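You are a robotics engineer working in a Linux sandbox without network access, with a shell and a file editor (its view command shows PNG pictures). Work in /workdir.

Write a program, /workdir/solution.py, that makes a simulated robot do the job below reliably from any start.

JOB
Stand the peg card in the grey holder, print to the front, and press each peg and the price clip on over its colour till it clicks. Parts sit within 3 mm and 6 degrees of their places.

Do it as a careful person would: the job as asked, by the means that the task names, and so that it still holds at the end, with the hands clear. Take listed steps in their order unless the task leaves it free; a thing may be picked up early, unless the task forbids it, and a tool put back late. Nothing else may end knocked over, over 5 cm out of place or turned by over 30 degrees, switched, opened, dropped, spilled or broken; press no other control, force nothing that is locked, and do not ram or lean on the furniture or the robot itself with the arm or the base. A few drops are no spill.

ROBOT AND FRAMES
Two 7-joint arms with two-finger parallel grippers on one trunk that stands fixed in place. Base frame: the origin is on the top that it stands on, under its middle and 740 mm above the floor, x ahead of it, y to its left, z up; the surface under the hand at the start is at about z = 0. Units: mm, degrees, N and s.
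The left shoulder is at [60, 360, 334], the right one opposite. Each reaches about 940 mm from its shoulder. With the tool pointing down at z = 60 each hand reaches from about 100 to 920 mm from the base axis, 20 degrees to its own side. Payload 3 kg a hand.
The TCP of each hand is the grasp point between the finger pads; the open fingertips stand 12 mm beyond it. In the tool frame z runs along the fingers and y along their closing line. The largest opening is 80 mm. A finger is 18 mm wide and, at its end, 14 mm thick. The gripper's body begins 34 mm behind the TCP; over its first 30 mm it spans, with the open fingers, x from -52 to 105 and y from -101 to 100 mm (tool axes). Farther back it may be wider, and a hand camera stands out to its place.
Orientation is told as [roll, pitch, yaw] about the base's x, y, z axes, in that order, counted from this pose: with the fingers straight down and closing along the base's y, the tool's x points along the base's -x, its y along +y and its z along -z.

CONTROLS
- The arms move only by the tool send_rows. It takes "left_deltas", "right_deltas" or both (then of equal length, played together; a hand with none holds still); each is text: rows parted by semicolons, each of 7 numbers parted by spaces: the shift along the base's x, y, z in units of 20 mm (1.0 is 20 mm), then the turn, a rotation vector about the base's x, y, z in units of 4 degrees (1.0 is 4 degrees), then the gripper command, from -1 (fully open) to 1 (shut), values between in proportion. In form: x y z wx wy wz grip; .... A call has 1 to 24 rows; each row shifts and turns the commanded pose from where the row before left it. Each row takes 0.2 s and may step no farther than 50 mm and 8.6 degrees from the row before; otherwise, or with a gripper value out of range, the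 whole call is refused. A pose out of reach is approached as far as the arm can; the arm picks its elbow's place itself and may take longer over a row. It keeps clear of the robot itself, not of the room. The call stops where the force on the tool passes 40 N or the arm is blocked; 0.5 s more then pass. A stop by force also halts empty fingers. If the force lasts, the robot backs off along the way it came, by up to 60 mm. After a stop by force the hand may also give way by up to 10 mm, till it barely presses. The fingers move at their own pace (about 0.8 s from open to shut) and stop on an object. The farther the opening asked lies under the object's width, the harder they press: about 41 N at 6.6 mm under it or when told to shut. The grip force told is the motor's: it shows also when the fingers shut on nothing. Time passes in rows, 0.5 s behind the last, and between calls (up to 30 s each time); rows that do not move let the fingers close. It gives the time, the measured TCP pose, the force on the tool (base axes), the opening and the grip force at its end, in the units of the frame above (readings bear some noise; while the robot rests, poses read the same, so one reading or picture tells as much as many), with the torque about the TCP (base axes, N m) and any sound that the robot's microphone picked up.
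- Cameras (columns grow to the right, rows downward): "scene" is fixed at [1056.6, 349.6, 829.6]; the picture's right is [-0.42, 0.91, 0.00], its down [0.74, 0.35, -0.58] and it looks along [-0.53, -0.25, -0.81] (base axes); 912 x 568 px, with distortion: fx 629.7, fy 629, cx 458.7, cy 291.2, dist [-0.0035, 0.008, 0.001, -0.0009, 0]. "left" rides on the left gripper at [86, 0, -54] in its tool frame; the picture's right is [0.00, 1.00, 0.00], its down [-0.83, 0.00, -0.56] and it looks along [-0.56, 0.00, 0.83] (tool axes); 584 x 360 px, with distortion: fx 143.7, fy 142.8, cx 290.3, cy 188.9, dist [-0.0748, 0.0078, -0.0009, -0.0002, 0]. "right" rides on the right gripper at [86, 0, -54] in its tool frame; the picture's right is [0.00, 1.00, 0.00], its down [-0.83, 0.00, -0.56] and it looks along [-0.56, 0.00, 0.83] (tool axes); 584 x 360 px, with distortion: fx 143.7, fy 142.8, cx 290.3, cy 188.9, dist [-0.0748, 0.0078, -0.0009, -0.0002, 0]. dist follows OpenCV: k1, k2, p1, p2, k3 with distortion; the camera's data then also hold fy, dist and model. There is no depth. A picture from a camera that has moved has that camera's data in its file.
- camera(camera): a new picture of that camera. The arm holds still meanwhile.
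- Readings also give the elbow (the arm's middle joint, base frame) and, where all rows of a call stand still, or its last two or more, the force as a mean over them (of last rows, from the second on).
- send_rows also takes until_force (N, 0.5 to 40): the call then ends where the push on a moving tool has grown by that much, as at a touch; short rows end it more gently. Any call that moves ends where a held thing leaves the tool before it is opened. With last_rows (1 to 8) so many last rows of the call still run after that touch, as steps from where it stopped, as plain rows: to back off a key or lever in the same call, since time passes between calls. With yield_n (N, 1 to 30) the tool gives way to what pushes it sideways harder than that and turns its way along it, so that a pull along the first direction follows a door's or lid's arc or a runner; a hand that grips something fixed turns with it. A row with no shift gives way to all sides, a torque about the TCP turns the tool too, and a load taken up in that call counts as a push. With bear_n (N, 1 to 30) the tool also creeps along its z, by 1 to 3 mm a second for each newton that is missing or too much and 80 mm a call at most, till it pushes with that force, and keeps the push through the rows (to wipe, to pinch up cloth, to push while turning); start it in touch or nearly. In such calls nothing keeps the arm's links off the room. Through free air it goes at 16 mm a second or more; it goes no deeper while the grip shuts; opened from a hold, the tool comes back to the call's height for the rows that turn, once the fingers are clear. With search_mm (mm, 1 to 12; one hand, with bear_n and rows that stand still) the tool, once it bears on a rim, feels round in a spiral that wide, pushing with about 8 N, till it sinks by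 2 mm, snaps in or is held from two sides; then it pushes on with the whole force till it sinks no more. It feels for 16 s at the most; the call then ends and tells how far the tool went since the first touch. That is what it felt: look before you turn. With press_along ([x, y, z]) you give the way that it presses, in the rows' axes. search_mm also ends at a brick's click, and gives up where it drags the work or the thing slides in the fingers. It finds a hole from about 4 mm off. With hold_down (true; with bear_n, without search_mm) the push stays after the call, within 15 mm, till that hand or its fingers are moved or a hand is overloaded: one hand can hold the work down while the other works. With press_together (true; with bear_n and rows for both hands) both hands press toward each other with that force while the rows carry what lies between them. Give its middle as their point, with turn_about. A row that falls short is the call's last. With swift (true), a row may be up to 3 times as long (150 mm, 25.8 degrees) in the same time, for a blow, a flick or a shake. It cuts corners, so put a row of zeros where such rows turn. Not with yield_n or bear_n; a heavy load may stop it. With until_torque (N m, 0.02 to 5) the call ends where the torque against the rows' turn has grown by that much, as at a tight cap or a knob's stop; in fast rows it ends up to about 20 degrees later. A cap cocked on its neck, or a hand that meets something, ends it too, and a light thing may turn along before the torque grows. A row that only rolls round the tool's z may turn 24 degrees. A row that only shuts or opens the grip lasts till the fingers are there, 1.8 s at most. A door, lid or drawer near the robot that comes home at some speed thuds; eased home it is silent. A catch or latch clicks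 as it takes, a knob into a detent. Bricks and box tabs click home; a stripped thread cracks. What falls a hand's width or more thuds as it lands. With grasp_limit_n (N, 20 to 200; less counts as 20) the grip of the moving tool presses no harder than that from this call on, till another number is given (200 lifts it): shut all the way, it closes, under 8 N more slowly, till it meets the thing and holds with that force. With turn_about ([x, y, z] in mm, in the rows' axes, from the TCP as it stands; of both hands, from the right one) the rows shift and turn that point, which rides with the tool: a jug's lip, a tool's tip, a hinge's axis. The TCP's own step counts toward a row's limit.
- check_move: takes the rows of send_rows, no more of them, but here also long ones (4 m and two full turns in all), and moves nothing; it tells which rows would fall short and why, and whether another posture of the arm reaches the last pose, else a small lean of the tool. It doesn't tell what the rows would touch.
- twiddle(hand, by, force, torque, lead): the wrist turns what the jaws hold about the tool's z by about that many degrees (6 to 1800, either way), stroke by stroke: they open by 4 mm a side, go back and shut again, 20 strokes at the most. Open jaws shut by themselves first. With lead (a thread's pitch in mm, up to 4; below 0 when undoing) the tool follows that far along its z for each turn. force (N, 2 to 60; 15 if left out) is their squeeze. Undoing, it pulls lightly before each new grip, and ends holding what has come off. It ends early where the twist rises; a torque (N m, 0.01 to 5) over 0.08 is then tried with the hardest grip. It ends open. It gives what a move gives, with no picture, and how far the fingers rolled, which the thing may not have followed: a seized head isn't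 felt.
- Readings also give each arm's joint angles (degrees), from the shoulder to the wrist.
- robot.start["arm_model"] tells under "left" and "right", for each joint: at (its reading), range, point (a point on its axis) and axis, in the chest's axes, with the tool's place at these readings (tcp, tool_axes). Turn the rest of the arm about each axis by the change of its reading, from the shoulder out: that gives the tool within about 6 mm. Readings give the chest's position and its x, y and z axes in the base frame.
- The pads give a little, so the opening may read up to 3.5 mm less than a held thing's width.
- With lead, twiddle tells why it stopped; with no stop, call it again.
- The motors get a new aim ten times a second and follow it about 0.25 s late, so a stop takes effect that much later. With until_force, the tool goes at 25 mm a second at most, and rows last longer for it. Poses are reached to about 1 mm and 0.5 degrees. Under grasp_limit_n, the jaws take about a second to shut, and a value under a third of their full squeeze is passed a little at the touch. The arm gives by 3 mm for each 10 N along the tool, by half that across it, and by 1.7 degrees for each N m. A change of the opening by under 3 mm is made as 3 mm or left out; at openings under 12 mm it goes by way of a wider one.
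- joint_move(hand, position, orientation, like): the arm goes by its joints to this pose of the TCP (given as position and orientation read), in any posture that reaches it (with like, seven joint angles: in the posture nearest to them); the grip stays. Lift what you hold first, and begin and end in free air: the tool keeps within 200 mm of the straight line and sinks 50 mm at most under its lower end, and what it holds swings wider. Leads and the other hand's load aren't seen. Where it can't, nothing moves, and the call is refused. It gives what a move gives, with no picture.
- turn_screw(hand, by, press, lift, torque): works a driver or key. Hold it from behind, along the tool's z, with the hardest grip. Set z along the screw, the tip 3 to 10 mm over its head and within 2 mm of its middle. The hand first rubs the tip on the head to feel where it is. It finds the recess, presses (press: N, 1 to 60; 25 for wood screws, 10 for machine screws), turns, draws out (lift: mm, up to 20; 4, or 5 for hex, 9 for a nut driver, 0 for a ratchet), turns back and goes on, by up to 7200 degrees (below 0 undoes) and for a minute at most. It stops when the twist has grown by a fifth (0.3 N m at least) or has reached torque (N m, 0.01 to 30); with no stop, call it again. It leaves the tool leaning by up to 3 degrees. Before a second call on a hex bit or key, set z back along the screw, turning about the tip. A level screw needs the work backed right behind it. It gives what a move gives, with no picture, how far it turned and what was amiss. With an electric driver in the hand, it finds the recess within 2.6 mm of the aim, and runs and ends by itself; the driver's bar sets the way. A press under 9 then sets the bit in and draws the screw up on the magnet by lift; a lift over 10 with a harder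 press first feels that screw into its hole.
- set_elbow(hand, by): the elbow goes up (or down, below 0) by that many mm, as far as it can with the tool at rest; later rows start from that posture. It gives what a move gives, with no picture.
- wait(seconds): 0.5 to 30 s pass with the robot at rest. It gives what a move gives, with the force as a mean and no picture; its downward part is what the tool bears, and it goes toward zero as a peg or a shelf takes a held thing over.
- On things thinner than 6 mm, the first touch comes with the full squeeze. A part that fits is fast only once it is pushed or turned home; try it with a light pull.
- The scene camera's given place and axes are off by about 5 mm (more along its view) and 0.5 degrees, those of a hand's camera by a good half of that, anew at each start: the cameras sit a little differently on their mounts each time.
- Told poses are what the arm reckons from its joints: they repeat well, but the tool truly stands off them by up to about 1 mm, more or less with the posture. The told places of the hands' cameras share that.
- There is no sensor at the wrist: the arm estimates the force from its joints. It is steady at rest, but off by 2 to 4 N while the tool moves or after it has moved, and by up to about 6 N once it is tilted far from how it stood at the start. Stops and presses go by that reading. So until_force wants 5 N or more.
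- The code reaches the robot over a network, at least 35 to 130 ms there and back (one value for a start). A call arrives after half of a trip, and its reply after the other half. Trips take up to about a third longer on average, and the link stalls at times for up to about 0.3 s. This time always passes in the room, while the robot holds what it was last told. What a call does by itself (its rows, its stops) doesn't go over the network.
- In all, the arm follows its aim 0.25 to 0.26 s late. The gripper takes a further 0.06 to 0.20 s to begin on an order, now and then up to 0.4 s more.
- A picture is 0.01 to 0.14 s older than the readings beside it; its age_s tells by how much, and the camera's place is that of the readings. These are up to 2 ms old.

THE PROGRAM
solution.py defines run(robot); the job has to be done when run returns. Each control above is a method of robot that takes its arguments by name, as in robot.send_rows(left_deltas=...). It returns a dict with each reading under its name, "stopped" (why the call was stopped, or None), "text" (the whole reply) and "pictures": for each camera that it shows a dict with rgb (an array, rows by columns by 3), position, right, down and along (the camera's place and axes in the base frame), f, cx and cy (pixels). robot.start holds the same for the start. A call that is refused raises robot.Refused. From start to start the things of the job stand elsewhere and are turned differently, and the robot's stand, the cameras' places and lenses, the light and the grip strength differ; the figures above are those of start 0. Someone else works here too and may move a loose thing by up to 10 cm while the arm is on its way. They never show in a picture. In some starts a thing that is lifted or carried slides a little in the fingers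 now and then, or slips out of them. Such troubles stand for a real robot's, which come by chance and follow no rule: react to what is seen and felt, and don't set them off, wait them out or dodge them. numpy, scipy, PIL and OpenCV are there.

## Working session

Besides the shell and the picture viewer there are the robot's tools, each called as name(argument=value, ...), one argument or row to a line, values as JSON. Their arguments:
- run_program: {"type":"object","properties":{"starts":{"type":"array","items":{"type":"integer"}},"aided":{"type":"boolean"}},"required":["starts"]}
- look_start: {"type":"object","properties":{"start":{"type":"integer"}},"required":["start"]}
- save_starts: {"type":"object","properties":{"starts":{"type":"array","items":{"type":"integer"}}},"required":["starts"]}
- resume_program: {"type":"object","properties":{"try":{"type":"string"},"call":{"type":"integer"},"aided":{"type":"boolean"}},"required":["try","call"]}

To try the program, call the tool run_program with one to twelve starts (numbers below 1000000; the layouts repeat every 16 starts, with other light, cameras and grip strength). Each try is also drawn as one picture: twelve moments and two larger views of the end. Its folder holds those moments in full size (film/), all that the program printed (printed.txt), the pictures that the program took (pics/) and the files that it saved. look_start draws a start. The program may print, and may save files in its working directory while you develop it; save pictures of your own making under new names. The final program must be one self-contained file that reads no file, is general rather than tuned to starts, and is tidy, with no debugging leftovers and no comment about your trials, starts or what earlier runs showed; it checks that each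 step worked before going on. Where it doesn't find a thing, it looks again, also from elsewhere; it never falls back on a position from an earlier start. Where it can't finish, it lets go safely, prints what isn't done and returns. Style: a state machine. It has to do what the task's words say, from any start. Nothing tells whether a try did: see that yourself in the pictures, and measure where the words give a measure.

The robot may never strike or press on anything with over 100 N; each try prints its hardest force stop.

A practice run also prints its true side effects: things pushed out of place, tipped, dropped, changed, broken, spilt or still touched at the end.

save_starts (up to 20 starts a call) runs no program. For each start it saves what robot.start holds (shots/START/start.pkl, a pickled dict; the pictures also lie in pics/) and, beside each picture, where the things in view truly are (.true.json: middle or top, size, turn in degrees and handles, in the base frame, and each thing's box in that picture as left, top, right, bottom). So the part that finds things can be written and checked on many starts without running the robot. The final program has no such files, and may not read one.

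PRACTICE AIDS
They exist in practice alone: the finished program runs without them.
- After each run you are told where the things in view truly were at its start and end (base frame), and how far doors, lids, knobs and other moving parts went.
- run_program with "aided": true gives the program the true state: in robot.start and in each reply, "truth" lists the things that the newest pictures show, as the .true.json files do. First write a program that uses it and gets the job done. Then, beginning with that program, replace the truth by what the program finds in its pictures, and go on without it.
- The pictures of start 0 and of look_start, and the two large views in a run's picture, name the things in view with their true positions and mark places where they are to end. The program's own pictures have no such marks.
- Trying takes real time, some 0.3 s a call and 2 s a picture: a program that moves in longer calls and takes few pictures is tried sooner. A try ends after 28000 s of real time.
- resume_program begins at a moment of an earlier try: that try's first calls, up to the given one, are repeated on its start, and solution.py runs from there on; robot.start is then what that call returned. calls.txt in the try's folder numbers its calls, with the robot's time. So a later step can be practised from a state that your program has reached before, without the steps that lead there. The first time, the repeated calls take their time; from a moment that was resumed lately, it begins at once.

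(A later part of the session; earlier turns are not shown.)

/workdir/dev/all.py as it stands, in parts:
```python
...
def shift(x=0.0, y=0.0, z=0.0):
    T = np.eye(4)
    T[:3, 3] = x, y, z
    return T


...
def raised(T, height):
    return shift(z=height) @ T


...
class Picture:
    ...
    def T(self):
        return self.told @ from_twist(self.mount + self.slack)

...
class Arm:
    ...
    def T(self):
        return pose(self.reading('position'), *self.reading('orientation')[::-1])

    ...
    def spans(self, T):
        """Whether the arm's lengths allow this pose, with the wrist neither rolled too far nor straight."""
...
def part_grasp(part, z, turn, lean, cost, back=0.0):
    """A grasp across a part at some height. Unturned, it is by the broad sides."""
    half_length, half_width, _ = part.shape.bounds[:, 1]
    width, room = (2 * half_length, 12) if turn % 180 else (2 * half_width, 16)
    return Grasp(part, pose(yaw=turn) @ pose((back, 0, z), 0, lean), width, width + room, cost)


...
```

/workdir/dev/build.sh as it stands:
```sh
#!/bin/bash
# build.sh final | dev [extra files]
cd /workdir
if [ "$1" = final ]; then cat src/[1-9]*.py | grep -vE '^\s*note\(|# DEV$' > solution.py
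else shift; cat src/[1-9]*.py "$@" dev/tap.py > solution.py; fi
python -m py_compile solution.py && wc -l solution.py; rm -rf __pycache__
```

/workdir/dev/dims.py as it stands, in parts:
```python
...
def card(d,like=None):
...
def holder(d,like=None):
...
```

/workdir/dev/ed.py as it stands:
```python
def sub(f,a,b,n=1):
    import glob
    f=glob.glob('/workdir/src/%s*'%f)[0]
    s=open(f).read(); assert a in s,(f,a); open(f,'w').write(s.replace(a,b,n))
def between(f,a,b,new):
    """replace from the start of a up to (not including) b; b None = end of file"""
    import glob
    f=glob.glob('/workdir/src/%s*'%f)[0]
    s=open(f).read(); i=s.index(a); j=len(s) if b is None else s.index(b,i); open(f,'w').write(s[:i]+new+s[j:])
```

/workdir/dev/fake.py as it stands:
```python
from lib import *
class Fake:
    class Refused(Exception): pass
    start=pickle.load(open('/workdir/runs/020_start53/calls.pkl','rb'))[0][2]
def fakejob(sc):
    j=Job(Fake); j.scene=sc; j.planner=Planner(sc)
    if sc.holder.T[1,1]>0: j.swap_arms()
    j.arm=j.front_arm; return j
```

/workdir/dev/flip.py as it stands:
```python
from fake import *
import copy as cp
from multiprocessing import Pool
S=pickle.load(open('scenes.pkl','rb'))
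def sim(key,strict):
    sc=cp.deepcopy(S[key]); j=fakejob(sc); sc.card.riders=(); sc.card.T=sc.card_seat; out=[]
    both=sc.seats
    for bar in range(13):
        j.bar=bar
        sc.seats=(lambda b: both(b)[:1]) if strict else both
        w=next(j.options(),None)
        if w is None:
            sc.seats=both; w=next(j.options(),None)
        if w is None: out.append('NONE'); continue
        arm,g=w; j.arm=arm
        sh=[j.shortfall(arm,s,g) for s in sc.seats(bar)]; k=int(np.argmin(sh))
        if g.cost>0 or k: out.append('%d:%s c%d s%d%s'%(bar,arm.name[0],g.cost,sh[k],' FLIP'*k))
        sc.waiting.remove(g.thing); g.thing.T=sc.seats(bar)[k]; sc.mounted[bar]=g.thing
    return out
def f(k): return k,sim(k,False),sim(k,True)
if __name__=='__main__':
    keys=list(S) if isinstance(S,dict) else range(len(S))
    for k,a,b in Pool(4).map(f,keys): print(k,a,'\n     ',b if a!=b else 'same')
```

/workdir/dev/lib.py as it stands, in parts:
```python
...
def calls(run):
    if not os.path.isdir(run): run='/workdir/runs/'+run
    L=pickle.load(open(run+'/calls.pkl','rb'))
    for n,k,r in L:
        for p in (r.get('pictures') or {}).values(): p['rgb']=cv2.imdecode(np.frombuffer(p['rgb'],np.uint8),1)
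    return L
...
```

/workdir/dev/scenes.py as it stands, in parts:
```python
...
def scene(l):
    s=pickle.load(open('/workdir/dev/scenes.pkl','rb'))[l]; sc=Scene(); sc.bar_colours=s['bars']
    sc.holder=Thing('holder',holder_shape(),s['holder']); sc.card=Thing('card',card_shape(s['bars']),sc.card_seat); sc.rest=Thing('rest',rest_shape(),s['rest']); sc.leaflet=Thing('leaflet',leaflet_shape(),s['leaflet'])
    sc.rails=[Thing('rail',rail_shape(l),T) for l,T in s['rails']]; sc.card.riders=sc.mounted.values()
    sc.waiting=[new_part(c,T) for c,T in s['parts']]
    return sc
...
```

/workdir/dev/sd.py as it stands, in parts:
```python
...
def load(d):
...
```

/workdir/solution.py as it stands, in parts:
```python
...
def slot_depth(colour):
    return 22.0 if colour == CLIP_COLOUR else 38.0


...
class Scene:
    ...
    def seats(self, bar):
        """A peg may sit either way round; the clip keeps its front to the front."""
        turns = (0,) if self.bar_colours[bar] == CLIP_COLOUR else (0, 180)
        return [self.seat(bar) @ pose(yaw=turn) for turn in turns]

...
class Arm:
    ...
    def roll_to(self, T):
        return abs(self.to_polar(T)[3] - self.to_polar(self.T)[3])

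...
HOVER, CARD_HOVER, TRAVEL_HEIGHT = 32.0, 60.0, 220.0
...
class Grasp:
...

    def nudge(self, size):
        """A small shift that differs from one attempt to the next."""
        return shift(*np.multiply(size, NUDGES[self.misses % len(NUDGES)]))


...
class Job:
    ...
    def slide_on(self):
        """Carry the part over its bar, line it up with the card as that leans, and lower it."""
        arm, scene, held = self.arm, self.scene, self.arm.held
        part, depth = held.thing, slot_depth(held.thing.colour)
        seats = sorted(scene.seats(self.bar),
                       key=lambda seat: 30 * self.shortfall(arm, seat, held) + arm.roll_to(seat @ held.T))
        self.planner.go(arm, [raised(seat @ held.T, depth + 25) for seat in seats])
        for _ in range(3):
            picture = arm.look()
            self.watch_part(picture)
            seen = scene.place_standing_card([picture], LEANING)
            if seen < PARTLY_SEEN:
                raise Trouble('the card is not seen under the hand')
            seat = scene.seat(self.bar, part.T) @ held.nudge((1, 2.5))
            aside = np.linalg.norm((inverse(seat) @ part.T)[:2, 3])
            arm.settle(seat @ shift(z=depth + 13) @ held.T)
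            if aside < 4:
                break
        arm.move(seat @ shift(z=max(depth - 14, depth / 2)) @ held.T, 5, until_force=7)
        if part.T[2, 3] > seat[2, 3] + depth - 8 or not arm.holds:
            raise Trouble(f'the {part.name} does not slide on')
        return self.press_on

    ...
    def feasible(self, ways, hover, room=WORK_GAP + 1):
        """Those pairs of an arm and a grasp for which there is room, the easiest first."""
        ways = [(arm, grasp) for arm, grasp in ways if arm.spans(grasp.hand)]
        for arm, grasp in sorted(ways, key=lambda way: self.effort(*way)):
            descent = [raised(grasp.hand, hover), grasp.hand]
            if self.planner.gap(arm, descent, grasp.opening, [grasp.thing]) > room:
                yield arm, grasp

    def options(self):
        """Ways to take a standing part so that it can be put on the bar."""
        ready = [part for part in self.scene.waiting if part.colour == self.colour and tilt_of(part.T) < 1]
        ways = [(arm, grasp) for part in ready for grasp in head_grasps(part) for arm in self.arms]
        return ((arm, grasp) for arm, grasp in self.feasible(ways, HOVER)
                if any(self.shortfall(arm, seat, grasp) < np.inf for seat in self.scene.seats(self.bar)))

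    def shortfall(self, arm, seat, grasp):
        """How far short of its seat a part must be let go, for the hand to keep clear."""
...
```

```bash
cd /workdir/dev && sed -i 's/^from fake import \*/from scenes import */; s/sc=cp.deepcopy(S\[key\])/sc=scene(key)/' flip.py && timeout 550 python flip.py
```

```text
2 ['4:l c10 s0', '8:r c70 s11', '9:r c18 s0', '10:r c39 s0', '11:r c70 s11'] 
      same
14 ['0:l c10 s0', '6:l c18 s0', '8:l c10 s0'] 
      same
12 ['1:r c15 s0', '5:r c32 s0', '8:r c70 s11', '9:l c10 s0', '11:l c53 s0 FLIP'] 
      ['1:r c15 s0', '5:r c32 s0', '8:r c70 s11', '9:l c10 s0', '11:l c80 s16']
9 ['1:r c10 s0', '5:r c18 s0'] 
      same
8 ['1:r c25 s0', '3:r c15 s0', '4:r c10 s0', '7:l c70 s11', '8:r c46 s0', '9:r c32 s0', '11:r c70 s11', '12:r c15 s0'] 
      same
7 ['1:r c15 s0', '5:r c10 s0'] 
      same
6 ['5:r c10 s0', '7:r c39 s0', '9:r c32 s0', '10:r c25 s0', '11:r c70 s11'] 
      same
1 ['1:r c18 s0', '5:r c25 s0', '7:r c10 s0', '11:r c10 s0', '12:l c15 s0'] 
      same
5 ['5:r c15 s0', '9:r c32 s0', '10:r c25 s0'] 
      same
3 ['3:r c56 s0', '4:r c10 s0', '5:l c32 s0', '7:r c70 s11', '8:r c10 s0', '9:r c70 s11', '10:r c10 s0', '11:r c70 s11', '12:r c15 s0'] 
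      same
0 ['0:l c18 s0', '9:l c10 s0', '10:l c32 s0', '12:r c10 s0'] 
      same
13 ['1:r c10 s0', '8:r c10 s0', '10:r c25 s0'] 
      same
11 ['5:r c70 s11', '8:r c10 s0', 'NONE', '10:l c10 s0', '11:r c56 s0'] 
      same
4 ['1:r c15 s0', '10:r c10 s0'] 
      same
15 ['5:r c25 s0', '9:r c10 s0', '10:r c15 s0', '12:r c15 s0'] 
      same
10 ['4:r c10 s0', '5:r c10 s0', '6:r c15 s0', '8:r c70 s11', '9:r c25 s0', '10:r c18 s0', '11:l c10 s0'] 
      same
```

```bash
cd /workdir && cp -r src dev/src_v7 && cp solution.py dev/solution_v7_final.py && cd dev && python - <<'EOF'
from ed import *
sub('70','''        seats = sorted(scene.seats(self.bar),
                       key=lambda seat: 30 * self.shortfall(arm, seat, held) + arm.roll_to(seat @ held.T))
''','''        seats = sorted(scene.seats(self.bar), key=lambda seat: self.shortfall(arm, seat, held) == np.inf)
''')
sub('70','''        return ((arm, grasp) for arm, grasp in self.feasible(ways, HOVER)
                if any(self.shortfall(arm, seat, grasp) < np.inf for seat in self.scene.seats(self.bar)))
''','''        return ((arm, grasp) for seat in self.scene.seats(self.bar) for arm, grasp in self.feasible(ways, HOVER)
                if self.shortfall(arm, seat, grasp) < np.inf)
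''')
sub('45','''"""A peg may sit either way round; the clip keeps its front to the front."""''',
 '''"""A part keeps its front to the front. A peg, whose sides are alike, may be turned round if need be."""''')
EOF
cd .. && dev/build.sh dev
```

```text
1865 solution.py
```

run_program(
  starts=[8002,8003,8007,8008,8010,8011,8012],
)

```text
start 8002: the program ran to its end; ended at 561 s after 486 calls; force stops 0; side effects: none; picture: runs/035_start8002/film.png
truly, at the start (base frame, mm): peg card middle [482.0, -21.0, 65.0], turned 0.0 degrees; red peg middle [339.0, -255.0, 46.0], turned 28.0 degrees; yellow peg middle [181.0, -341.0, 46.0], turned 28.0 degrees; green peg middle [618.0, -201.0, 46.0], turned 5.0 degrees; blue peg middle [547.0, -207.0, 46.0], turned 5.0 degrees; red peg middle [654.0, -197.0, 46.0], turned 5.0 degrees; yellow peg middle [276.0, -289.0, 46.0], turned 28.0 degrees; green peg middle [212.0, -324.0, 46.0], turned 28.0 degrees; blue peg middle [511.0, -211.0, 46.0], turned 5.0 degrees; red peg middle [582.0, -204.0, 46.0], turned 5.0 degrees; yellow peg middle [244.0, -307.0, 46.0], turned 28.0 degrees; green peg middle [690.0, -194.0, 46.0], turned 5.0 degrees; blue peg middle [307.0, -272.0, 46.0], turned 28.0 degrees; price clip middle [706.0, -105.0, 38.0], turned 26.0 degrees; leaflet middle [508.0, 187.0, 133.0], turned 10.0 degrees; card rest middle [482.0, -21.0, 14.0], turned 0.0 degrees
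truly, at the end (base frame, mm): peg card middle [451.0, -100.0, 63.0], turned 0.0 degrees; red peg middle [317.0, -100.0, 109.0], turned 0.0 degrees; yellow peg middle [505.0, -100.0, 109.0], turned 0.0 degrees; green peg middle [526.0, -100.0, 109.0], turned 0.0 degrees; blue peg middle [548.0, -100.0, 109.0], turned 0.0 degrees; red peg middle [400.0, -100.0, 109.0], turned 0.0 degrees; yellow peg middle [421.0, -100.0, 109.0], turned -1.0 degrees; green peg middle [443.0, -100.0, 109.0], turned 0.0 degrees; blue peg middle [379.0, -100.0, 109.0], turned 0.0 degrees; red peg middle [485.0, -100.0, 109.0], turned 0.0 degrees; yellow peg middle [337.0, -100.0, 109.0], turned 0.0 degrees; green peg middle [358.0, -100.0, 109.0], turned 0.0 degrees; blue peg middle [464.0, -100.0, 109.0], turned 0.0 degrees; price clip middle [579.0, -100.0, 117.0], turned 0.0 degrees; leaflet middle [508.0, 187.0, 133.0], turned 10.0 degrees

start 8003: the program ran to its end; ended at 550 s after 475 calls; force stops 0; side effects: none; picture: runs/035_start8003/film.png
truly, at the start (base frame, mm): peg card middle [466.0, -2.0, 65.0], turned 10.0 degrees; red peg middle [481.0, -215.0, 46.0], turned -9.0 degrees; yellow peg middle [303.0, -187.0, 46.0], turned -9.0 degrees; green peg middle [774.0, -192.0, 46.0], turned 5.0 degrees; blue peg middle [702.0, -199.0, 46.0], turned 5.0 degrees; red peg middle [810.0, -189.0, 46.0], turned 5.0 degrees; yellow peg middle [410.0, -204.0, 46.0], turned -9.0 degrees; green peg middle [338.0, -192.0, 46.0], turned -9.0 degrees; blue peg middle [666.0, -202.0, 46.0], turned 5.0 degrees; red peg middle [738.0, -196.0, 46.0], turned 5.0 degrees; yellow peg middle [374.0, -198.0, 46.0], turned -9.0 degrees; green peg middle [846.0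, -186.0, 46.0], turned 5.0 degrees; blue peg middle [445.0, -209.0, 46.0], turned -9.0 degrees; price clip middle [812.0, -3.0, 38.0], turned 32.0 degrees; leaflet middle [517.0, 276.0, 133.0], turned 20.0 degrees; peg rail middle [392.0, -201.0, 15.0], turned -9.0 degrees
truly, at the end (base frame, mm): peg card middle [551.0, -100.0, 63.0], turned 0.0 degrees; red peg middle [584.0, -100.0, 109.0], turned 1.0 degrees; yellow peg middle [437.0, -100.0, 109.0], turned 0.0 degrees; green peg middle [542.0, -100.0, 109.0], turned 0.0 degrees; blue peg middle [648.0, -100.0, 109.0], turned 0.0 degrees; red peg middle [416.0, -100.0, 109.0], turned 0.0 degrees; yellow peg middle [606.0, -100.0, 109.0], turned 0.0 degrees; green peg middle [459.0, -100.0, 109.0], turned 0.0 degrees; blue peg middle [564.0, -100.0, 109.0], turned 0.0 degrees; red peg middle [501.0, -100.0, 109.0], turned 0.0 degrees; yellow peg middle [523.0, -100.0, 109.0], turned 0.0 degrees; green peg middle [627.0, -100.0, 109.0], turned 0.0 degrees; blue peg middle [480.0, -100.0, 109.0], turned 0.0 degrees; price clip middle [679.0, -100.0, 117.0], turned 0.0 degrees; leaflet middle [517.0, 276.0, 133.0], turned 20.0 degrees
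stand_card: the card does not go into the holder
stand_card: the card does not go into the holder

start 8007: the program ran to its end; ended at 477 s after 412 calls; force stops 0; side effects: none; picture: runs/035_start8007/film.png
truly, at the start (base frame, mm): peg card middle [587.0, 38.0, 65.0], turned 1.0 degrees; red peg middle [310.0, -135.0, 46.0], turned 22.0 degrees; yellow peg middle [143.0, -203.0, 46.0], turned 22.0 degrees; green peg middle [690.0, -196.0, 46.0], turned 6.0 degrees; blue peg middle [618.0, -204.0, 46.0], turned 6.0 degrees; red peg middle [726.0, -192.0, 46.0], turned 6.0 degrees; yellow peg middle [243.0, -162.0, 46.0], turned 22.0 degrees; green peg middle [176.0, -189.0, 46.0], turned 22.0 degrees; blue peg middle [582.0, -208.0, 46.0], turned 6.0 degrees; red peg middle [654.0, -200.0, 46.0], turned 6.0 degrees; yellow peg middle [209.0, -176.0, 46.0], turned 22.0 degrees; green peg middle [761.0, -188.0, 46.0], turned 6.0 degrees; blue peg middle [276.0, -149.0, 46.0], turned 22.0 degrees; price clip middle [755.0, -96.0, 38.0], turned -7.0 degrees; leaflet middle [508.0, 210.0, 133.0], turned -8.0 degrees; card rest middle [587.0, 38.0, 14.0], turned 1.0 degrees
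truly, at the end (base frame, mm): peg card middle [499.0, -50.0, 63.0], turned 0.0 degrees; red peg middle [449.0, -50.0, 109.0], turned 0.0 degrees; yellow peg middle [553.0, -50.0, 109.0], turned 0.0 degrees; green peg middle [407.0, -50.0, 109.0], turned 0.0 degrees; blue peg middle [511.0, -50.0, 109.0], turned 0.0 degrees; red peg middle [364.0, -50.0, 109.0], turned 0.0 degrees; yellow peg middle [470.0, -50.0, 109.0], turned 0.0 degrees; green peg middle [574.0, -50.0, 109.0], turned 0.0 degrees; blue peg middle [595.0, -50.0, 109.0], turned 0.0 degrees; red peg middle [532.0, -50.0, 109.0], turned 0.0 degrees; yellow peg middle [385.0, -50.0, 109.0], turned 0.0 degrees; green peg middle [490.0, -50.0, 109.0], turned 0.0 degrees; blue peg middle [427.0, -50.0, 109.0], turned 0.0 degrees; price clip middle [627.0, -50.0, 117.0], turned 0.0 degrees; leaflet middle [508.0, 210.0, 133.0], turned -8.0 degrees

start 8008: the program ran to its end; ended at 602 s after 520 calls; force stops 0; side effects: none; picture: runs/035_start8008/film.png
truly, at the start (base frame, mm): peg card middle [578.0, 8.0, 65.0], turned -1.0 degrees; red peg middle [331.0, -298.0, 46.0], turned -32.0 degrees; yellow peg middle [178.0, -203.0, 46.0], turned -32.0 degrees; green peg middle [675.0, -194.0, 46.0], turned -7.0 degrees; blue peg middle [603.0, -186.0, 46.0], turned -7.0 degrees; red peg middle [710.0, -198.0, 46.0], turned -7.0 degrees; yellow peg middle [270.0, -260.0, 46.0], turned -32.0 degrees; green peg middle [209.0, -222.0, 46.0], turned -32.0 degrees; blue peg middle [567.0, -181.0, 46.0], turned -7.0 degrees; red peg middle [639.0, -190.0, 46.0], turned -7.0 degrees; yellow peg middle [240.0, -241.0, 46.0], turned -32.0 degrees; green peg middle [746.0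, -202.0, 46.0], turned -7.0 degrees; blue peg middle [301.0, -279.0, 46.0], turned -32.0 degrees; price clip middle [788.0, 6.0, 38.0], turned -28.0 degrees; leaflet middle [391.0, 170.0, 133.0], turned -5.0 degrees; card rest middle [578.0, 8.0, 14.0], turned -1.0 degrees
truly, at the end (base frame, mm): peg card middle [500.0, -100.0, 63.0], turned 0.0 degrees; red peg middle [450.0, -100.0, 109.0], turned 0.0 degrees; yellow peg middle [555.0, -100.0, 109.0], turned 0.0 degrees; green peg middle [408.0, -100.0, 109.0], turned 0.0 degrees; blue peg middle [597.0, -100.0, 109.0], turned 0.0 degrees; red peg middle [366.0, -100.0, 109.0], turned 0.0 degrees; yellow peg middle [387.0, -100.0, 109.0], turned 0.0 degrees; green peg middle [576.0, -100.0, 109.0], turned -1.0 degrees; blue peg middle [513.0, -100.0, 109.0], turned 0.0 degrees; red peg middle [534.0, -100.0, 109.0], turned 0.0 degrees; yellow peg middle [471.0, -100.0, 109.0], turned 0.0 degrees; green peg middle [492.0, -100.0, 109.0], turned 0.0 degrees; blue peg middle [429.0, -100.0, 109.0], turned 0.0 degrees; price clip middle [628.0, -100.0, 117.0], turned 0.0 degrees; leaflet middle [391.0, 170.0, 133.0], turned -5.0 degrees

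start 8010: the program ran to its end; ended at 487 s after 419 calls; force stops 0; side effects: none; picture: runs/035_start8010/film.png
truly, at the start (base frame, mm): peg card middle [391.0, 23.0, 65.0], turned -5.0 degrees; red peg middle [361.0, -151.0, 46.0], turned 5.0 degrees; yellow peg middle [182.0, -168.0, 46.0], turned 5.0 degrees; green peg middle [807.0, -155.0, 46.0], turned -11.0 degrees; blue peg middle [737.0, -141.0, 46.0], turned -11.0 degrees; red peg middle [843.0, -162.0, 46.0], turned -11.0 degrees; yellow peg middle [290.0, -158.0, 46.0], turned 5.0 degrees; green peg middle [218.0, -165.0, 46.0], turned 5.0 degrees; blue peg middle [701.0, -134.0, 46.0], turned -11.0 degrees; red peg middle [772.0, -148.0, 46.0], turned -11.0 degrees; yellow peg middle [254.0, -162.0, 46.0], turned 5.0 degrees; green peg middle [878.0, -169.0, 46.0], turned -11.0 degrees; blue peg middle [326.0, -155.0, 46.0], turned 5.0 degrees; price clip middle [667.0, 46.0, 38.0], turned 34.0 degrees; leaflet middle [434.0, 249.0, 133.0], turned 4.0 degrees; clip rail middle [667.0, 46.0, 15.0], turned 34.0 degrees
truly, at the end (base frame, mm): peg card middle [501.0, -50.0, 63.0], turned 0.0 degrees; red peg middle [535.0, -50.0, 109.0], turned 0.0 degrees; yellow peg middle [555.0, -50.0, 109.0], turned 0.0 degrees; green peg middle [409.0, -50.0, 109.0], turned 0.0 degrees; blue peg middle [598.0, -50.0, 109.0], turned 0.0 degrees; red peg middle [451.0, -50.0, 109.0], turned 0.0 degrees; yellow peg middle [388.0, -50.0, 109.0], turned 0.0 degrees; green peg middle [493.0, -50.0, 109.0], turned 1.0 degrees; blue peg middle [514.0, -50.0, 109.0], turned 0.0 degrees; red peg middle [367.0, -50.0, 109.0], turned 0.0 degrees; yellow peg middle [472.0, -50.0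, 109.0], turned 0.0 degrees; green peg middle [576.0, -50.0, 109.0], turned 0.0 degrees; blue peg middle [430.0, -50.0, 109.0], turned 0.0 degrees; price clip middle [629.0, -50.0, 117.0], turned 0.0 degrees; leaflet middle [434.0, 249.0, 133.0], turned 4.0 degrees

start 8011: the program ran to its end; ended at 580 s after 485 calls; force stops 0; side effects: none; picture: runs/035_start8011/film.png
truly, at the start (base frame, mm): peg card middle [531.0, 67.0, 65.0], turned -18.0 degrees; red peg middle [429.0, -166.0, 46.0], turned -17.0 degrees; yellow peg middle [257.0, -114.0, 46.0], turned -17.0 degrees; green peg middle [709.0, -179.0, 46.0], turned -9.0 degrees; blue peg middle [638.0, -168.0, 46.0], turned -9.0 degrees; red peg middle [744.0, -184.0, 46.0], turned -9.0 degrees; yellow peg middle [360.0, -145.0, 46.0], turned -17.0 degrees; green peg middle [291.0, -125.0, 46.0], turned -17.0 degrees; blue peg middle [602.0, -163.0, 46.0], turned -9.0 degrees; red peg middle [673.0, -174.0, 46.0], turned -9.0 degrees; yellow peg middle [326.0, -135.0, 46.0], turned -17.0 degrees; green peg middle [780.0, -190.0, 46.0], turned -9.0 degrees; blue peg middle [395.0, -156.0, 46.0], turned -17.0 degrees; price clip middle [741.0, -49.0, 38.0], turned 18.0 degrees; card rest middle [531.0, 67.0, 14.0], turned -18.0 degrees; leaflet middle [615.0, 289.0, 133.0], turned -2.0 degrees
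truly, at the end (base frame, mm): peg card middle [500.0, -50.0, 63.0], turned 0.0 degrees; red peg middle [367.0, -50.0, 109.0], turned 0.0 degrees; yellow peg middle [388.0, -50.0, 109.0], turned 0.0 degrees; green peg middle [409.0, -50.0, 109.0], turned 0.0 degrees; blue peg middle [513.0, -50.0, 109.0], turned 1.0 degrees; red peg middle [534.0, -50.0, 109.0], turned 0.0 degrees; yellow peg middle [472.0, -50.0, 109.0], turned 0.0 degrees; green peg middle [576.0, -50.0, 109.0], turned 0.0 degrees; blue peg middle [430.0, -50.0, 109.0], turned 0.0 degrees; red peg middle [450.0, -50.0, 109.0], turned 0.0 degrees; yellow peg middle [555.0, -50.0, 109.0], turned 0.0 degrees; green peg middle [493.0, -50.0, 109.0], turned 0.0 degrees; blue peg middle [596.0, -50.0, 109.0], turned 1.0 degrees; price clip middle [628.0, -50.0, 117.0], turned 0.0 degrees; leaflet middle [615.0, 289.0, 133.0], turned -2.0 degrees
slide_on: the right hand has no free way
slide_on: the right hand has no free way
slide_on: the right hand has no free way
slide_on: the right hand has no free way

start 8012: the program ran to its end; ended at 534 s after 441 calls; force stops 0; side effects: none; picture: runs/035_start8012/film.png
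truly, at the start (base frame, mm): peg card middle [446.0, 35.0, 65.0], turned -5.0 degrees; red peg middle [333.0, -142.0, 46.0], turned 19.0 degrees; yellow peg middle [162.0, -200.0, 46.0], turned 19.0 degrees; green peg middle [691.0, -199.0, 46.0], turned -31.0 degrees; blue peg middle [629.0, -162.0, 46.0], turned -31.0 degrees; red peg middle [722.0, -217.0, 46.0], turned -31.0 degrees; yellow peg middle [264.0, -165.0, 46.0], turned 19.0 degrees; green peg middle [196.0, -188.0, 46.0], turned 19.0 degrees; blue peg middle [598.0, -144.0, 46.0], turned -31.0 degrees; red peg middle [660.0, -180.0, 46.0], turned -31.0 degrees; yellow peg middle [230.0, -177.0, 46.0], turned 19.0 degrees; green peg middle [753.0, -235.0, 46.0], turned -31.0 degrees; blue peg middle [299.0, -154.0, 46.0], turned 19.0 degrees; price clip middle [679.0, -57.0, 38.0], turned 15.0 degrees; card rest middle [446.0, 35.0, 14.0], turned -5.0 degrees; clip rail middle [679.0, -57.0, 15.0], turned 15.0 degrees
truly, at the end (base frame, mm): peg card middle [401.0, -50.0, 63.0], turned 0.0 degrees; red peg middle [435.0, -50.0, 109.0], turned 0.0 degrees; yellow peg middle [373.0, -50.0, 109.0], turned -1.0 degrees; green peg middle [310.0, -50.0, 109.0], turned 0.0 degrees; blue peg middle [414.0, -50.0, 109.0], turned 0.0 degrees; red peg middle [351.0, -50.0, 109.0], turned 0.0 degrees; yellow peg middle [455.0, -50.0, 109.0], turned 0.0 degrees; green peg middle [476.0, -50.0, 110.0], turned 0.0 degrees; blue peg middle [330.0, -50.0, 109.0], turned 0.0 degrees; red peg middle [268.0, -50.0, 109.0], turned 0.0 degrees; yellow peg middle [288.0, -50.0, 109.0], turned 0.0 degrees; green peg middle [393.0, -50.0, 109.0], turned 0.0 degrees; blue peg middle [497.0, -50.0, 109.0], turned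 0.0 degrees; price clip middle [529.0, -50.0, 117.0], turned 0.0 degrees; leaflet middle [445.0, 339.0, 133.0], turned -6.0 degrees
```

```bash
cd /workdir && python dev/rep.py 035; echo; grep -n -B14 -A3 "TROUBLE" runs/035_start8003/notes.txt | cut -c1-210 | head -70; grep -n -A12 "STATE stand_card" runs/035_start8003/notes.txt | tail -16 | cut -c1-210;  grep -n "^card\|^rest" runs/035_start8003/notes.txt
```

```text
035_start8002 L2 calls 486 surv 1 regrip 2 clicked 13 sup 0.84 worst [0.6 0.5 0.7 0.5 0.9 0.2] leansup 0.82 [('', 0.27)]
035_start8003 L3 calls 475 surv 1 regrip 3 clicked 13 sup 0.79 worst [1.1 0.5 0.5 0.6 1.9 0.3] leansup 0.88 [('', 0.46)]
     #53 TROUBLE the card does not go into the holder
     #59 TROUBLE the card does not go into the holder
035_start8007 L7 calls 412 surv 1 regrip 0 clicked 13 sup 0.80 worst [0.7 0.5 0.5 0.4 1.3 0.4] leansup 0.8 [('', 0.34)]
035_start8008 L8 calls 520 surv 1 regrip 4 clicked 13 sup 0.79 worst [0.5 0.4 0.4 0.6 0.9 0.4] leansup 0.89 [('', 0.39)]
     #459 inhand 0.86 [-0.04 -0.08 -7.65 -0.07  4.91 -0.01] 2.0
035_start8010 L10 calls 419 surv 1 regrip 1 clicked 13 sup 0.85 worst [0.8 0.4 0.6 0.5 0.9 0.4] leansup 0.91 [('', 0.36)]
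035_start8011 L11 calls 485 surv 1 regrip 2 clicked 13 sup 0.83 worst [0.8 0.4 0.5 0.4 0.8 0.2] leansup 0.8 [('', -0.03)]
     #401 TROUBLE the right hand has no free way
     #403 TROUBLE the right hand has no free way
     #405 TROUBLE the right hand has no free way
     #407 TROUBLE the right hand has no free way
035_start8012 L12 calls 441 surv 1 regrip 2 clicked 13 sup 0.82 worst [1.2 0.5 0.7 0.4 1.6 0.3] leansup 0.95 [('', 0.07)]

68-  #47 camera right
69-watch 0.79 [-12.28  13.52  27.4   -0.77   0.23   1.03] [ 0.14  1.07 78.92  0.76  0.26  0.23]
70-  #48 t62 l [550.2, -97.7, 113.6] [0.5, 0.5, 0.5] F [-1.1, 1.9, 1.7] w 3.0 43.1   
71-STATE carry_card None
72-  #49 camera right
73-watch 0.85 [-1.42  0.62 26.86 -0.55  0.06  0.25] [-0.35  0.86 78.75  1.04  0.43  0.11]
74-  #50 t63 l [551.6, -99.1, 113.4] [1.3, 0.3, 0.0] F [-1.0, -0.5, 2.2] w 3.0 43.4   
75-STATE carry_card None
76-  #51 camera right
77-watch 0.83 [ 0.11  0.29 26.94  0.26 -0.11 -0.21] [-0.24  0.88 78.45  1.04  0.41  0.07]
78-STATE stand_card None
79-  #52 t65 l [552.1, -99.7, 104.9] [1.0, 0.3, 0.1] F [-0.1, 0.2, 0.8] w 3.0 42.9 {'until_force': 7}  stopped in row 7 (left hand): the force on the tool changed by as much as was asked; the commanded pose now
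80-  #53 camera right
81-watch 0.81 [ 0.38  1.87 17.6   1.74 -0.11 -0.19] [-0.01  0.75 79.31 -0.74  0.41  0.14]
82:TROUBLE the card does not go into the holder
83-STATE recover None
84-  #54 camera scene
85-STATE carry_card None
86-  #55 camera right
87-watch 0.82 [ 0.45  2.6  17.5   2.3  -0.2  -0.25] [ 0.05  0.81 79.44 -1.3   0.5   0.2 ]
88-  #56 t67 l [551.8, -96.3, 115.3] [-1.3, 0.6, 0.7] F [-0.7, 0.8, 0.4] w 3.0 43.1   
89-STATE carry_card None
90-  #57 camera right
91-watch 0.86 [-0.04 -0.48 28.46 -2.42  0.2   0.39] [-0.3   0.76 78.95  1.12  0.39  0.18]
92-STATE stand_card None
93-  #58 t69 l [551.0, -98.9, 104.3] [0.4, 0.0, 0.1] F [-1.7, -1.1, 5.0] w 3.0 43.3 {'until_force': 7}  stopped in row 9 (left hand): the force on the tool changed by as much as was asked; the commanded pose no
94-  #59 camera right
95-watch 0.82 [ 0.51  0.58 17.21  0.32 -0.71 -0.08] [-0.42  0.87 79.1   0.08  0.71  0.04]
96:TROUBLE the card does not go into the holder
97-STATE recover None
98-  #60 camera scene
99-STATE carry_card None
103-STATE carry_card None
104-  #63 camera right
--
110:STATE stand_card None
111-  #66 t74 l [552.1, -100.0, 98.3] [1.2, 1.0, 0.1] F [-0.9, -2.0, 3.2] w 3.0 43.4 {'until_force': 7}  
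112-  #67 camera right
113-watch 0.8 [ 0.01  0.49 11.41  1.02  0.31 -0.2 ] [-0.22  0.83 78.88  0.18  0.69  0.15]
114-  #68 t76 l [550.9, -99.0, 87.3] [0.3, 0.5, 0.1] F [1.6, -2.6, 4.6] w 3.0 43.6 {'until_force': 7}  
115-  #69 camera right
116-watch 0.83 [-0.64  1.42  0.02  1.01 -0.11 -0.15] [-0.2   0.9  79.28 -0.72  0.6   0.1 ]
117-  #70 t78 l [550.9, -98.7, 85.8] [-0.1, 0.5, 0.6] F [0.0, -0.6, 1.8] w 35.9 0.1   
118-  #71 t79 l [551.5, -98.6, 146.0] [-0.1, 0.5, 0.7] F [-0.4, 0.8, 0.6] w 35.9 0.1   
119-STATE check_card None
120-  #72 check every row is in reach
121-  #73 t83 l [449.1, 133.9, 420.3] [0.0, 0.0, -4.2] F [-0.1, 0.1, 1.8] w 35.9 0.1   
122-  #74 t84 l [459.9, 360.7, 469.7] [-0.2, -0.2, 0.1] F [0.3, -0.4, 0.9] w 35.9 0.0 {'hand': 'left', 'position': [460.3, 360.1, 470.0], 'orientation': [0.0, 0.0, 0.0], 'like': [-0.0, -30, 0, 127, 0, 83, 0]}  
34:rest 0.8866279069767442 0.963963963963964 [-0.22 -0.64 -0.    0.    0.    0.01] [ 0.  0. 79.  0.  0.  0.]
129:card 0.938366718027735 [-0.63  0.52  0.51  0.13 -0.09 -0.07]
```

```bash
cd /workdir && grep -n -B16 -A40 -m1 "TROUBLE" runs/035_start8011/notes.txt | cut -c1-230
```

```text
528-  #389 t451 l [574.9, -50.9, 134.4] [-0.1, 10.1, 180.0] F [4.1, -2.0, 2.6] w 16.0 32.4   
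529-  #390 t452 l [574.8, -51.1, 133.3] [-0.1, 10.1, -179.5] F [1.6, -2.2, 0.2] w 32.0 0.1   
530-  #391 t453 l [574.3, -50.8, 183.1] [-0.1, 10.1, -179.5] F [2.0, -0.9, -0.4] w 32.0 0.0   
531-STATE take_part 10
532-  #392 check every row is in reach
533-  #393 t457 l [461.8, 155.6, 420.8] [0.3, -0.1, -149.2] F [-0.2, -1.8, -0.1] w 32.0 0.0   
534-  #394 t460 l [460.2, 360.5, 470.1] [-0.1, 0.1, -0.1] F [1.7, -2.2, 1.2] w 32.0 0.0 {'hand': 'left', 'position': [459.9, 360.0, 470.0], 'orientation': [0.0, 0.0, 0.0], 'like': [-0.0, -30, 0, 127, 0, 83, 0]}  
535-  #395 check every row is in reach
536-  #396 t465 r [395.1, -156.0, 111.8] [0.1, 53.2, -17.0] F [-2.5, -1.6, 2.7] w 32.6 0.2   
537-  #397 camera right
538-hover blue peg 1.0 [ 0.3   0.18 -0.   -0.    0.    0.13] [ 0.    0.   68.83  0.   53.    0.  ]
539-  #398 t466 r [395.2, -155.3, 104.4] [0.1, 53.2, -16.5] F [-2.0, -1.0, 4.4] w 32.6 0.2   
540-  #399 t468 r [395.9, -156.1, 80.9] [-0.3, 52.7, -16.8] F [-3.7, 0.1, 4.0] w 32.6 0.0 {'until_force': 9}  
541-  #400 t469 r [395.9, -156.1, 80.9] [-0.2, 52.7, -16.8] F [-3.7, 0.1, 4.2] w 16.3 32.0   
542-  #401 t470 r [395.6, -155.9, 113.1] [-0.3, 52.7, -16.9] F [-2.8, -1.0, 2.3] w 16.3 32.5   
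543-STATE slide_on 11
544:TROUBLE the right hand has no free way
545-STATE recover 11
546-  #402 camera scene
547-  #403 t472 r [395.0, -156.2, 147.4] [-0.3, 52.7, -16.9] F [-5.2, -1.7, 2.0] w 16.3 31.5   
548-STATE slide_on 11
549-TROUBLE the right hand has no free way
550-STATE recover 11
551-  #404 camera scene
552-  #405 t473 r [395.2, -156.1, 183.5] [-0.3, 52.7, -16.8] F [-2.4, 0.3, 3.3] w 16.3 32.2   
553-STATE slide_on 11
554-TROUBLE the right hand has no free way
555-STATE recover 11
556-  #406 camera scene
557-  #407 t474 r [395.6, -156.2, 218.2] [-0.3, 52.7, -16.9] F [-5.6, -0.6, 3.1] w 16.3 32.1   
558-STATE slide_on 11
559-TROUBLE the right hand has no free way
560-STATE recover 11
561-  #408 camera scene
562-  #409 t476 r [395.1, -156.0, 253.1] [-0.3, 52.7, -16.9] F [-3.6, -0.3, 2.4] w 16.3 32.1   
563-STATE set_down 11
564-  #410 check every row is in reach
565-  #411 t479 r [530.4, -280.0, 100.9] [-0.1, 52.7, 9.4] F [-1.2, -0.3, 3.7] w 16.3 31.9   
566-  #412 t482 r [531.3, -279.8, 68.9] [-0.1, 52.8, 9.4] F [-4.7, -1.2, 3.7] w 16.3 31.4 {'until_force': 6}  stopped in row 11 (right hand): the force on the tool changed by as much as was asked; the commanded pose now 
567-  #413 t483 r [531.3, -279.8, 68.9] [-0.1, 52.7, 9.4] F [-4.8, -1.3, 3.4] w 32.3 0.0   
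568-  #414 t484 r [530.4, -280.3, 101.4] [-0.1, 52.7, 9.4] F [-3.0, -2.2, 2.5] w 32.3 0.0   
569-STATE examine 11
570-  #415 check every row is in reach
571-  #416 t490 r [544.3, -275.5, 123.9] [-0.1, 15.1, 147.1] F [1.7, -1.8, -0.4] w 32.3 0.0   
572-  #417 t493 r [550.0, -273.6, 123.3] [0.1, 0.5, -159.1] F [1.1, -0.4, 0.1] w 32.3 0.0   
573-  #418 camera right
574-  #419 check every row is in reach
575-  #420 t498 r [534.0, -265.0, 124.0] [0.0, -0.2, 23.2] F [1.7, -1.5, 1.9] w 32.3 0.0   
576-  #421 t502 r [524.5, -261.7, 124.0] [0.2, -0.2, -69.1] F [0.8, -2.8, 0.8] w 32.3 0.1   
577-  #422 camera right
578-  #423 check every row is in reach
579-  #424 t505 r [512.6, -286.8, 124.3] [-0.3, 0.0, 20.7] F [0.4, -1.0, 0.9] w 32.3 0.0   
580-  #425 camera right
581-stray blue [0.96] [ 530.5  -280.28   34.2 ] [-0.01 -0.01  1.  ] [-0.25  0.97  0.01]
582-STATE take_part 11
583-  #426 check every row is in reach
584-  #427 t511 r [530.1, -280.2, 91.7] [0.0, 0.1, 14.1] F [1.3, -2.4, 1.1] w 32.3 0.1   
```

```bash
cd /workdir/dev && python - <<'EOF'
from scenes import *
sc=scene(11); j=fakejob(sc); arm=j.arms[1]
p=min(sc.waiting,key=lambda p:np.linalg.norm(p.T[:2,3]-(395,-156)))
g=part_grasp(p,68.83,0,53,0)
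for s in sc.seats(11):
    print([(z,bool(arm.spans(raised(s@g.T,z)))) for z in (-3,11,16,30,45,63,80)])
print([(z,bool(arm.spans(raised(g.hand,z)))) for z in (0,32,60,90,120,150)])
EOF
```

```text
[(-3, False), (11, False), (16, False), (30, False), (45, False), (63, False), (80, False)]
[(-3, False), (11, False), (16, False), (30, False), (45, False), (63, False), (80, False)]
[(0, True), (32, True), (60, True), (90, True), (120, True), (150, True)]
```

```bash
cd /workdir/dev && grep -m1 "^survey" ../runs/035_start8011/notes.txt | cut -c1-400; python - <<'EOF'
from scenes import *
Fake.start=pickle.load(open('/workdir/runs/035_start8011/calls.pkl','rb'))[0][2]
sc=scene(11); j=fakejob(sc); arm=j.arms[1]; print(arm.shoulder, sc.holder.T[:3,3])
p=min(sc.waiting,key=lambda p:np.linalg.norm(p.T[:2,3]-(395,-156)))
g=part_grasp(p,68.83,0,53,0)
for dx in (0,-1,-2,-4):
  for s in sc.seats(11)[:1]:
    print(dx,[(z,bool(arm.spans(shift(dx)@raised(s@g.T,z)))) for z in (-3,11,16,30,45,63,80)])
EOF
```

```text
survey [ 0.58  1.85 -1.61  0.22 -0.26  0.13] [('holder', [500.6, -49.6]), ('card', [531.9, 67.7]), ('card rest', [531.8, 67.7]), ('leaflet', [613.3, 197.1]), ('rail', [691.7, -176.0]), ('rail', [343.5, -140.0]), ('rail', [742.7, -48.6]), ('green peg', [780.6, -189.7]), ('blue peg', [602.5, -162.9]), ('blue peg', [638.5, -168.2]), ('green peg', [709.8, -178.9]), ('red peg', [745.1, -184.7]), ('red 
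[  59.9 -360.   334.2] [500.27 -49.7   -0.  ]
0 [(-3, False), (11, False), (16, False), (30, False), (45, False), (63, False), (80, False)]
-1 [(-3, False), (11, True), (16, True), (30, False), (45, False), (63, False), (80, False)]
-2 [(-3, True), (11, True), (16, True), (30, True), (45, True), (63, False), (80, False)]
-4 [(-3, True), (11, True), (16, True), (30, True), (45, True), (63, True), (80, False)]
```

```bash
cd /workdir/dev && python - <<'EOF'
from ed import *
sub('60','''    def nudge(self, size):''','''    def over(self, seat):
        """The hand's pose when the part hangs over its seat, clear of the card."""
        return raised(seat @ self.T, slot_depth(self.thing.colour) + 25)

    def nudge(self, size):''')
sub('70','''[raised(seat @ held.T, depth + 25) for seat in seats]''','''map(held.over, seats)''')
sub('70','''                if self.shortfall(arm, seat, grasp) < np.inf)
''','''                if arm.spans(grasp.over(seat)) and self.shortfall(arm, seat, grasp) < np.inf)
''')
EOF
timeout 500 python flip.py | grep -v same; cd .. && dev/build.sh final && awk 'length>120' solution.py; grep -n -i -E 'note\(|# DEV|truth|debug|open\(|pickle|imwrite' solution.py
```

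```text
2 ['4:l c10 s0', '8:r c70 s11', '9:r c18 s0', '10:r c39 s0', '11:r c70 s11'] 
14 ['0:l c10 s0', '6:l c18 s0', '8:l c10 s0'] 
12 ['1:r c15 s0', '5:r c32 s0', '8:r c70 s11', '9:l c10 s0', '11:l c80 s16'] 
9 ['1:r c10 s0', '5:r c18 s0'] 
8 ['1:r c25 s0', '3:r c15 s0', '4:r c10 s0', '7:l c70 s11', '8:r c46 s0', '9:r c32 s0', '11:r c70 s11', '12:r c15 s0'] 
7 ['1:r c15 s0', '5:r c10 s0'] 
6 ['5:r c10 s0', '7:r c39 s0', '9:r c32 s0', '10:r c25 s0', '11:r c70 s11'] 
1 ['1:r c18 s0', '5:r c25 s0', '7:r c10 s0', '11:r c10 s0', '12:l c15 s0'] 
5 ['5:r c15 s0', '9:r c32 s0', '10:r c25 s0'] 
3 ['3:r c56 s0', '4:r c10 s0', '5:l c32 s0', '7:r c70 s11', '8:r c10 s0', '9:r c70 s11', '10:r c10 s0', '11:r c70 s11', '12:r c15 s0'] 
0 ['0:l c18 s0', '9:l c10 s0', '10:l c32 s0', '12:r c10 s0'] 
13 ['1:r c10 s0', '8:r c10 s0', '10:r c25 s0'] 
11 ['5:r c70 s11', '8:r c10 s0', 'NONE', '10:l c10 s0', '11:r c56 s0'] 
4 ['1:r c15 s0', '10:r c10 s0'] 
15 ['5:r c25 s0', '9:r c10 s0', '10:r c15 s0', '12:r c15 s0'] 
10 ['4:r c10 s0', '5:r c10 s0', '6:r c15 s0', '8:r c70 s11', '9:r c25 s0', '10:r c18 s0', '11:l c10 s0'] 
1808 solution.py
```

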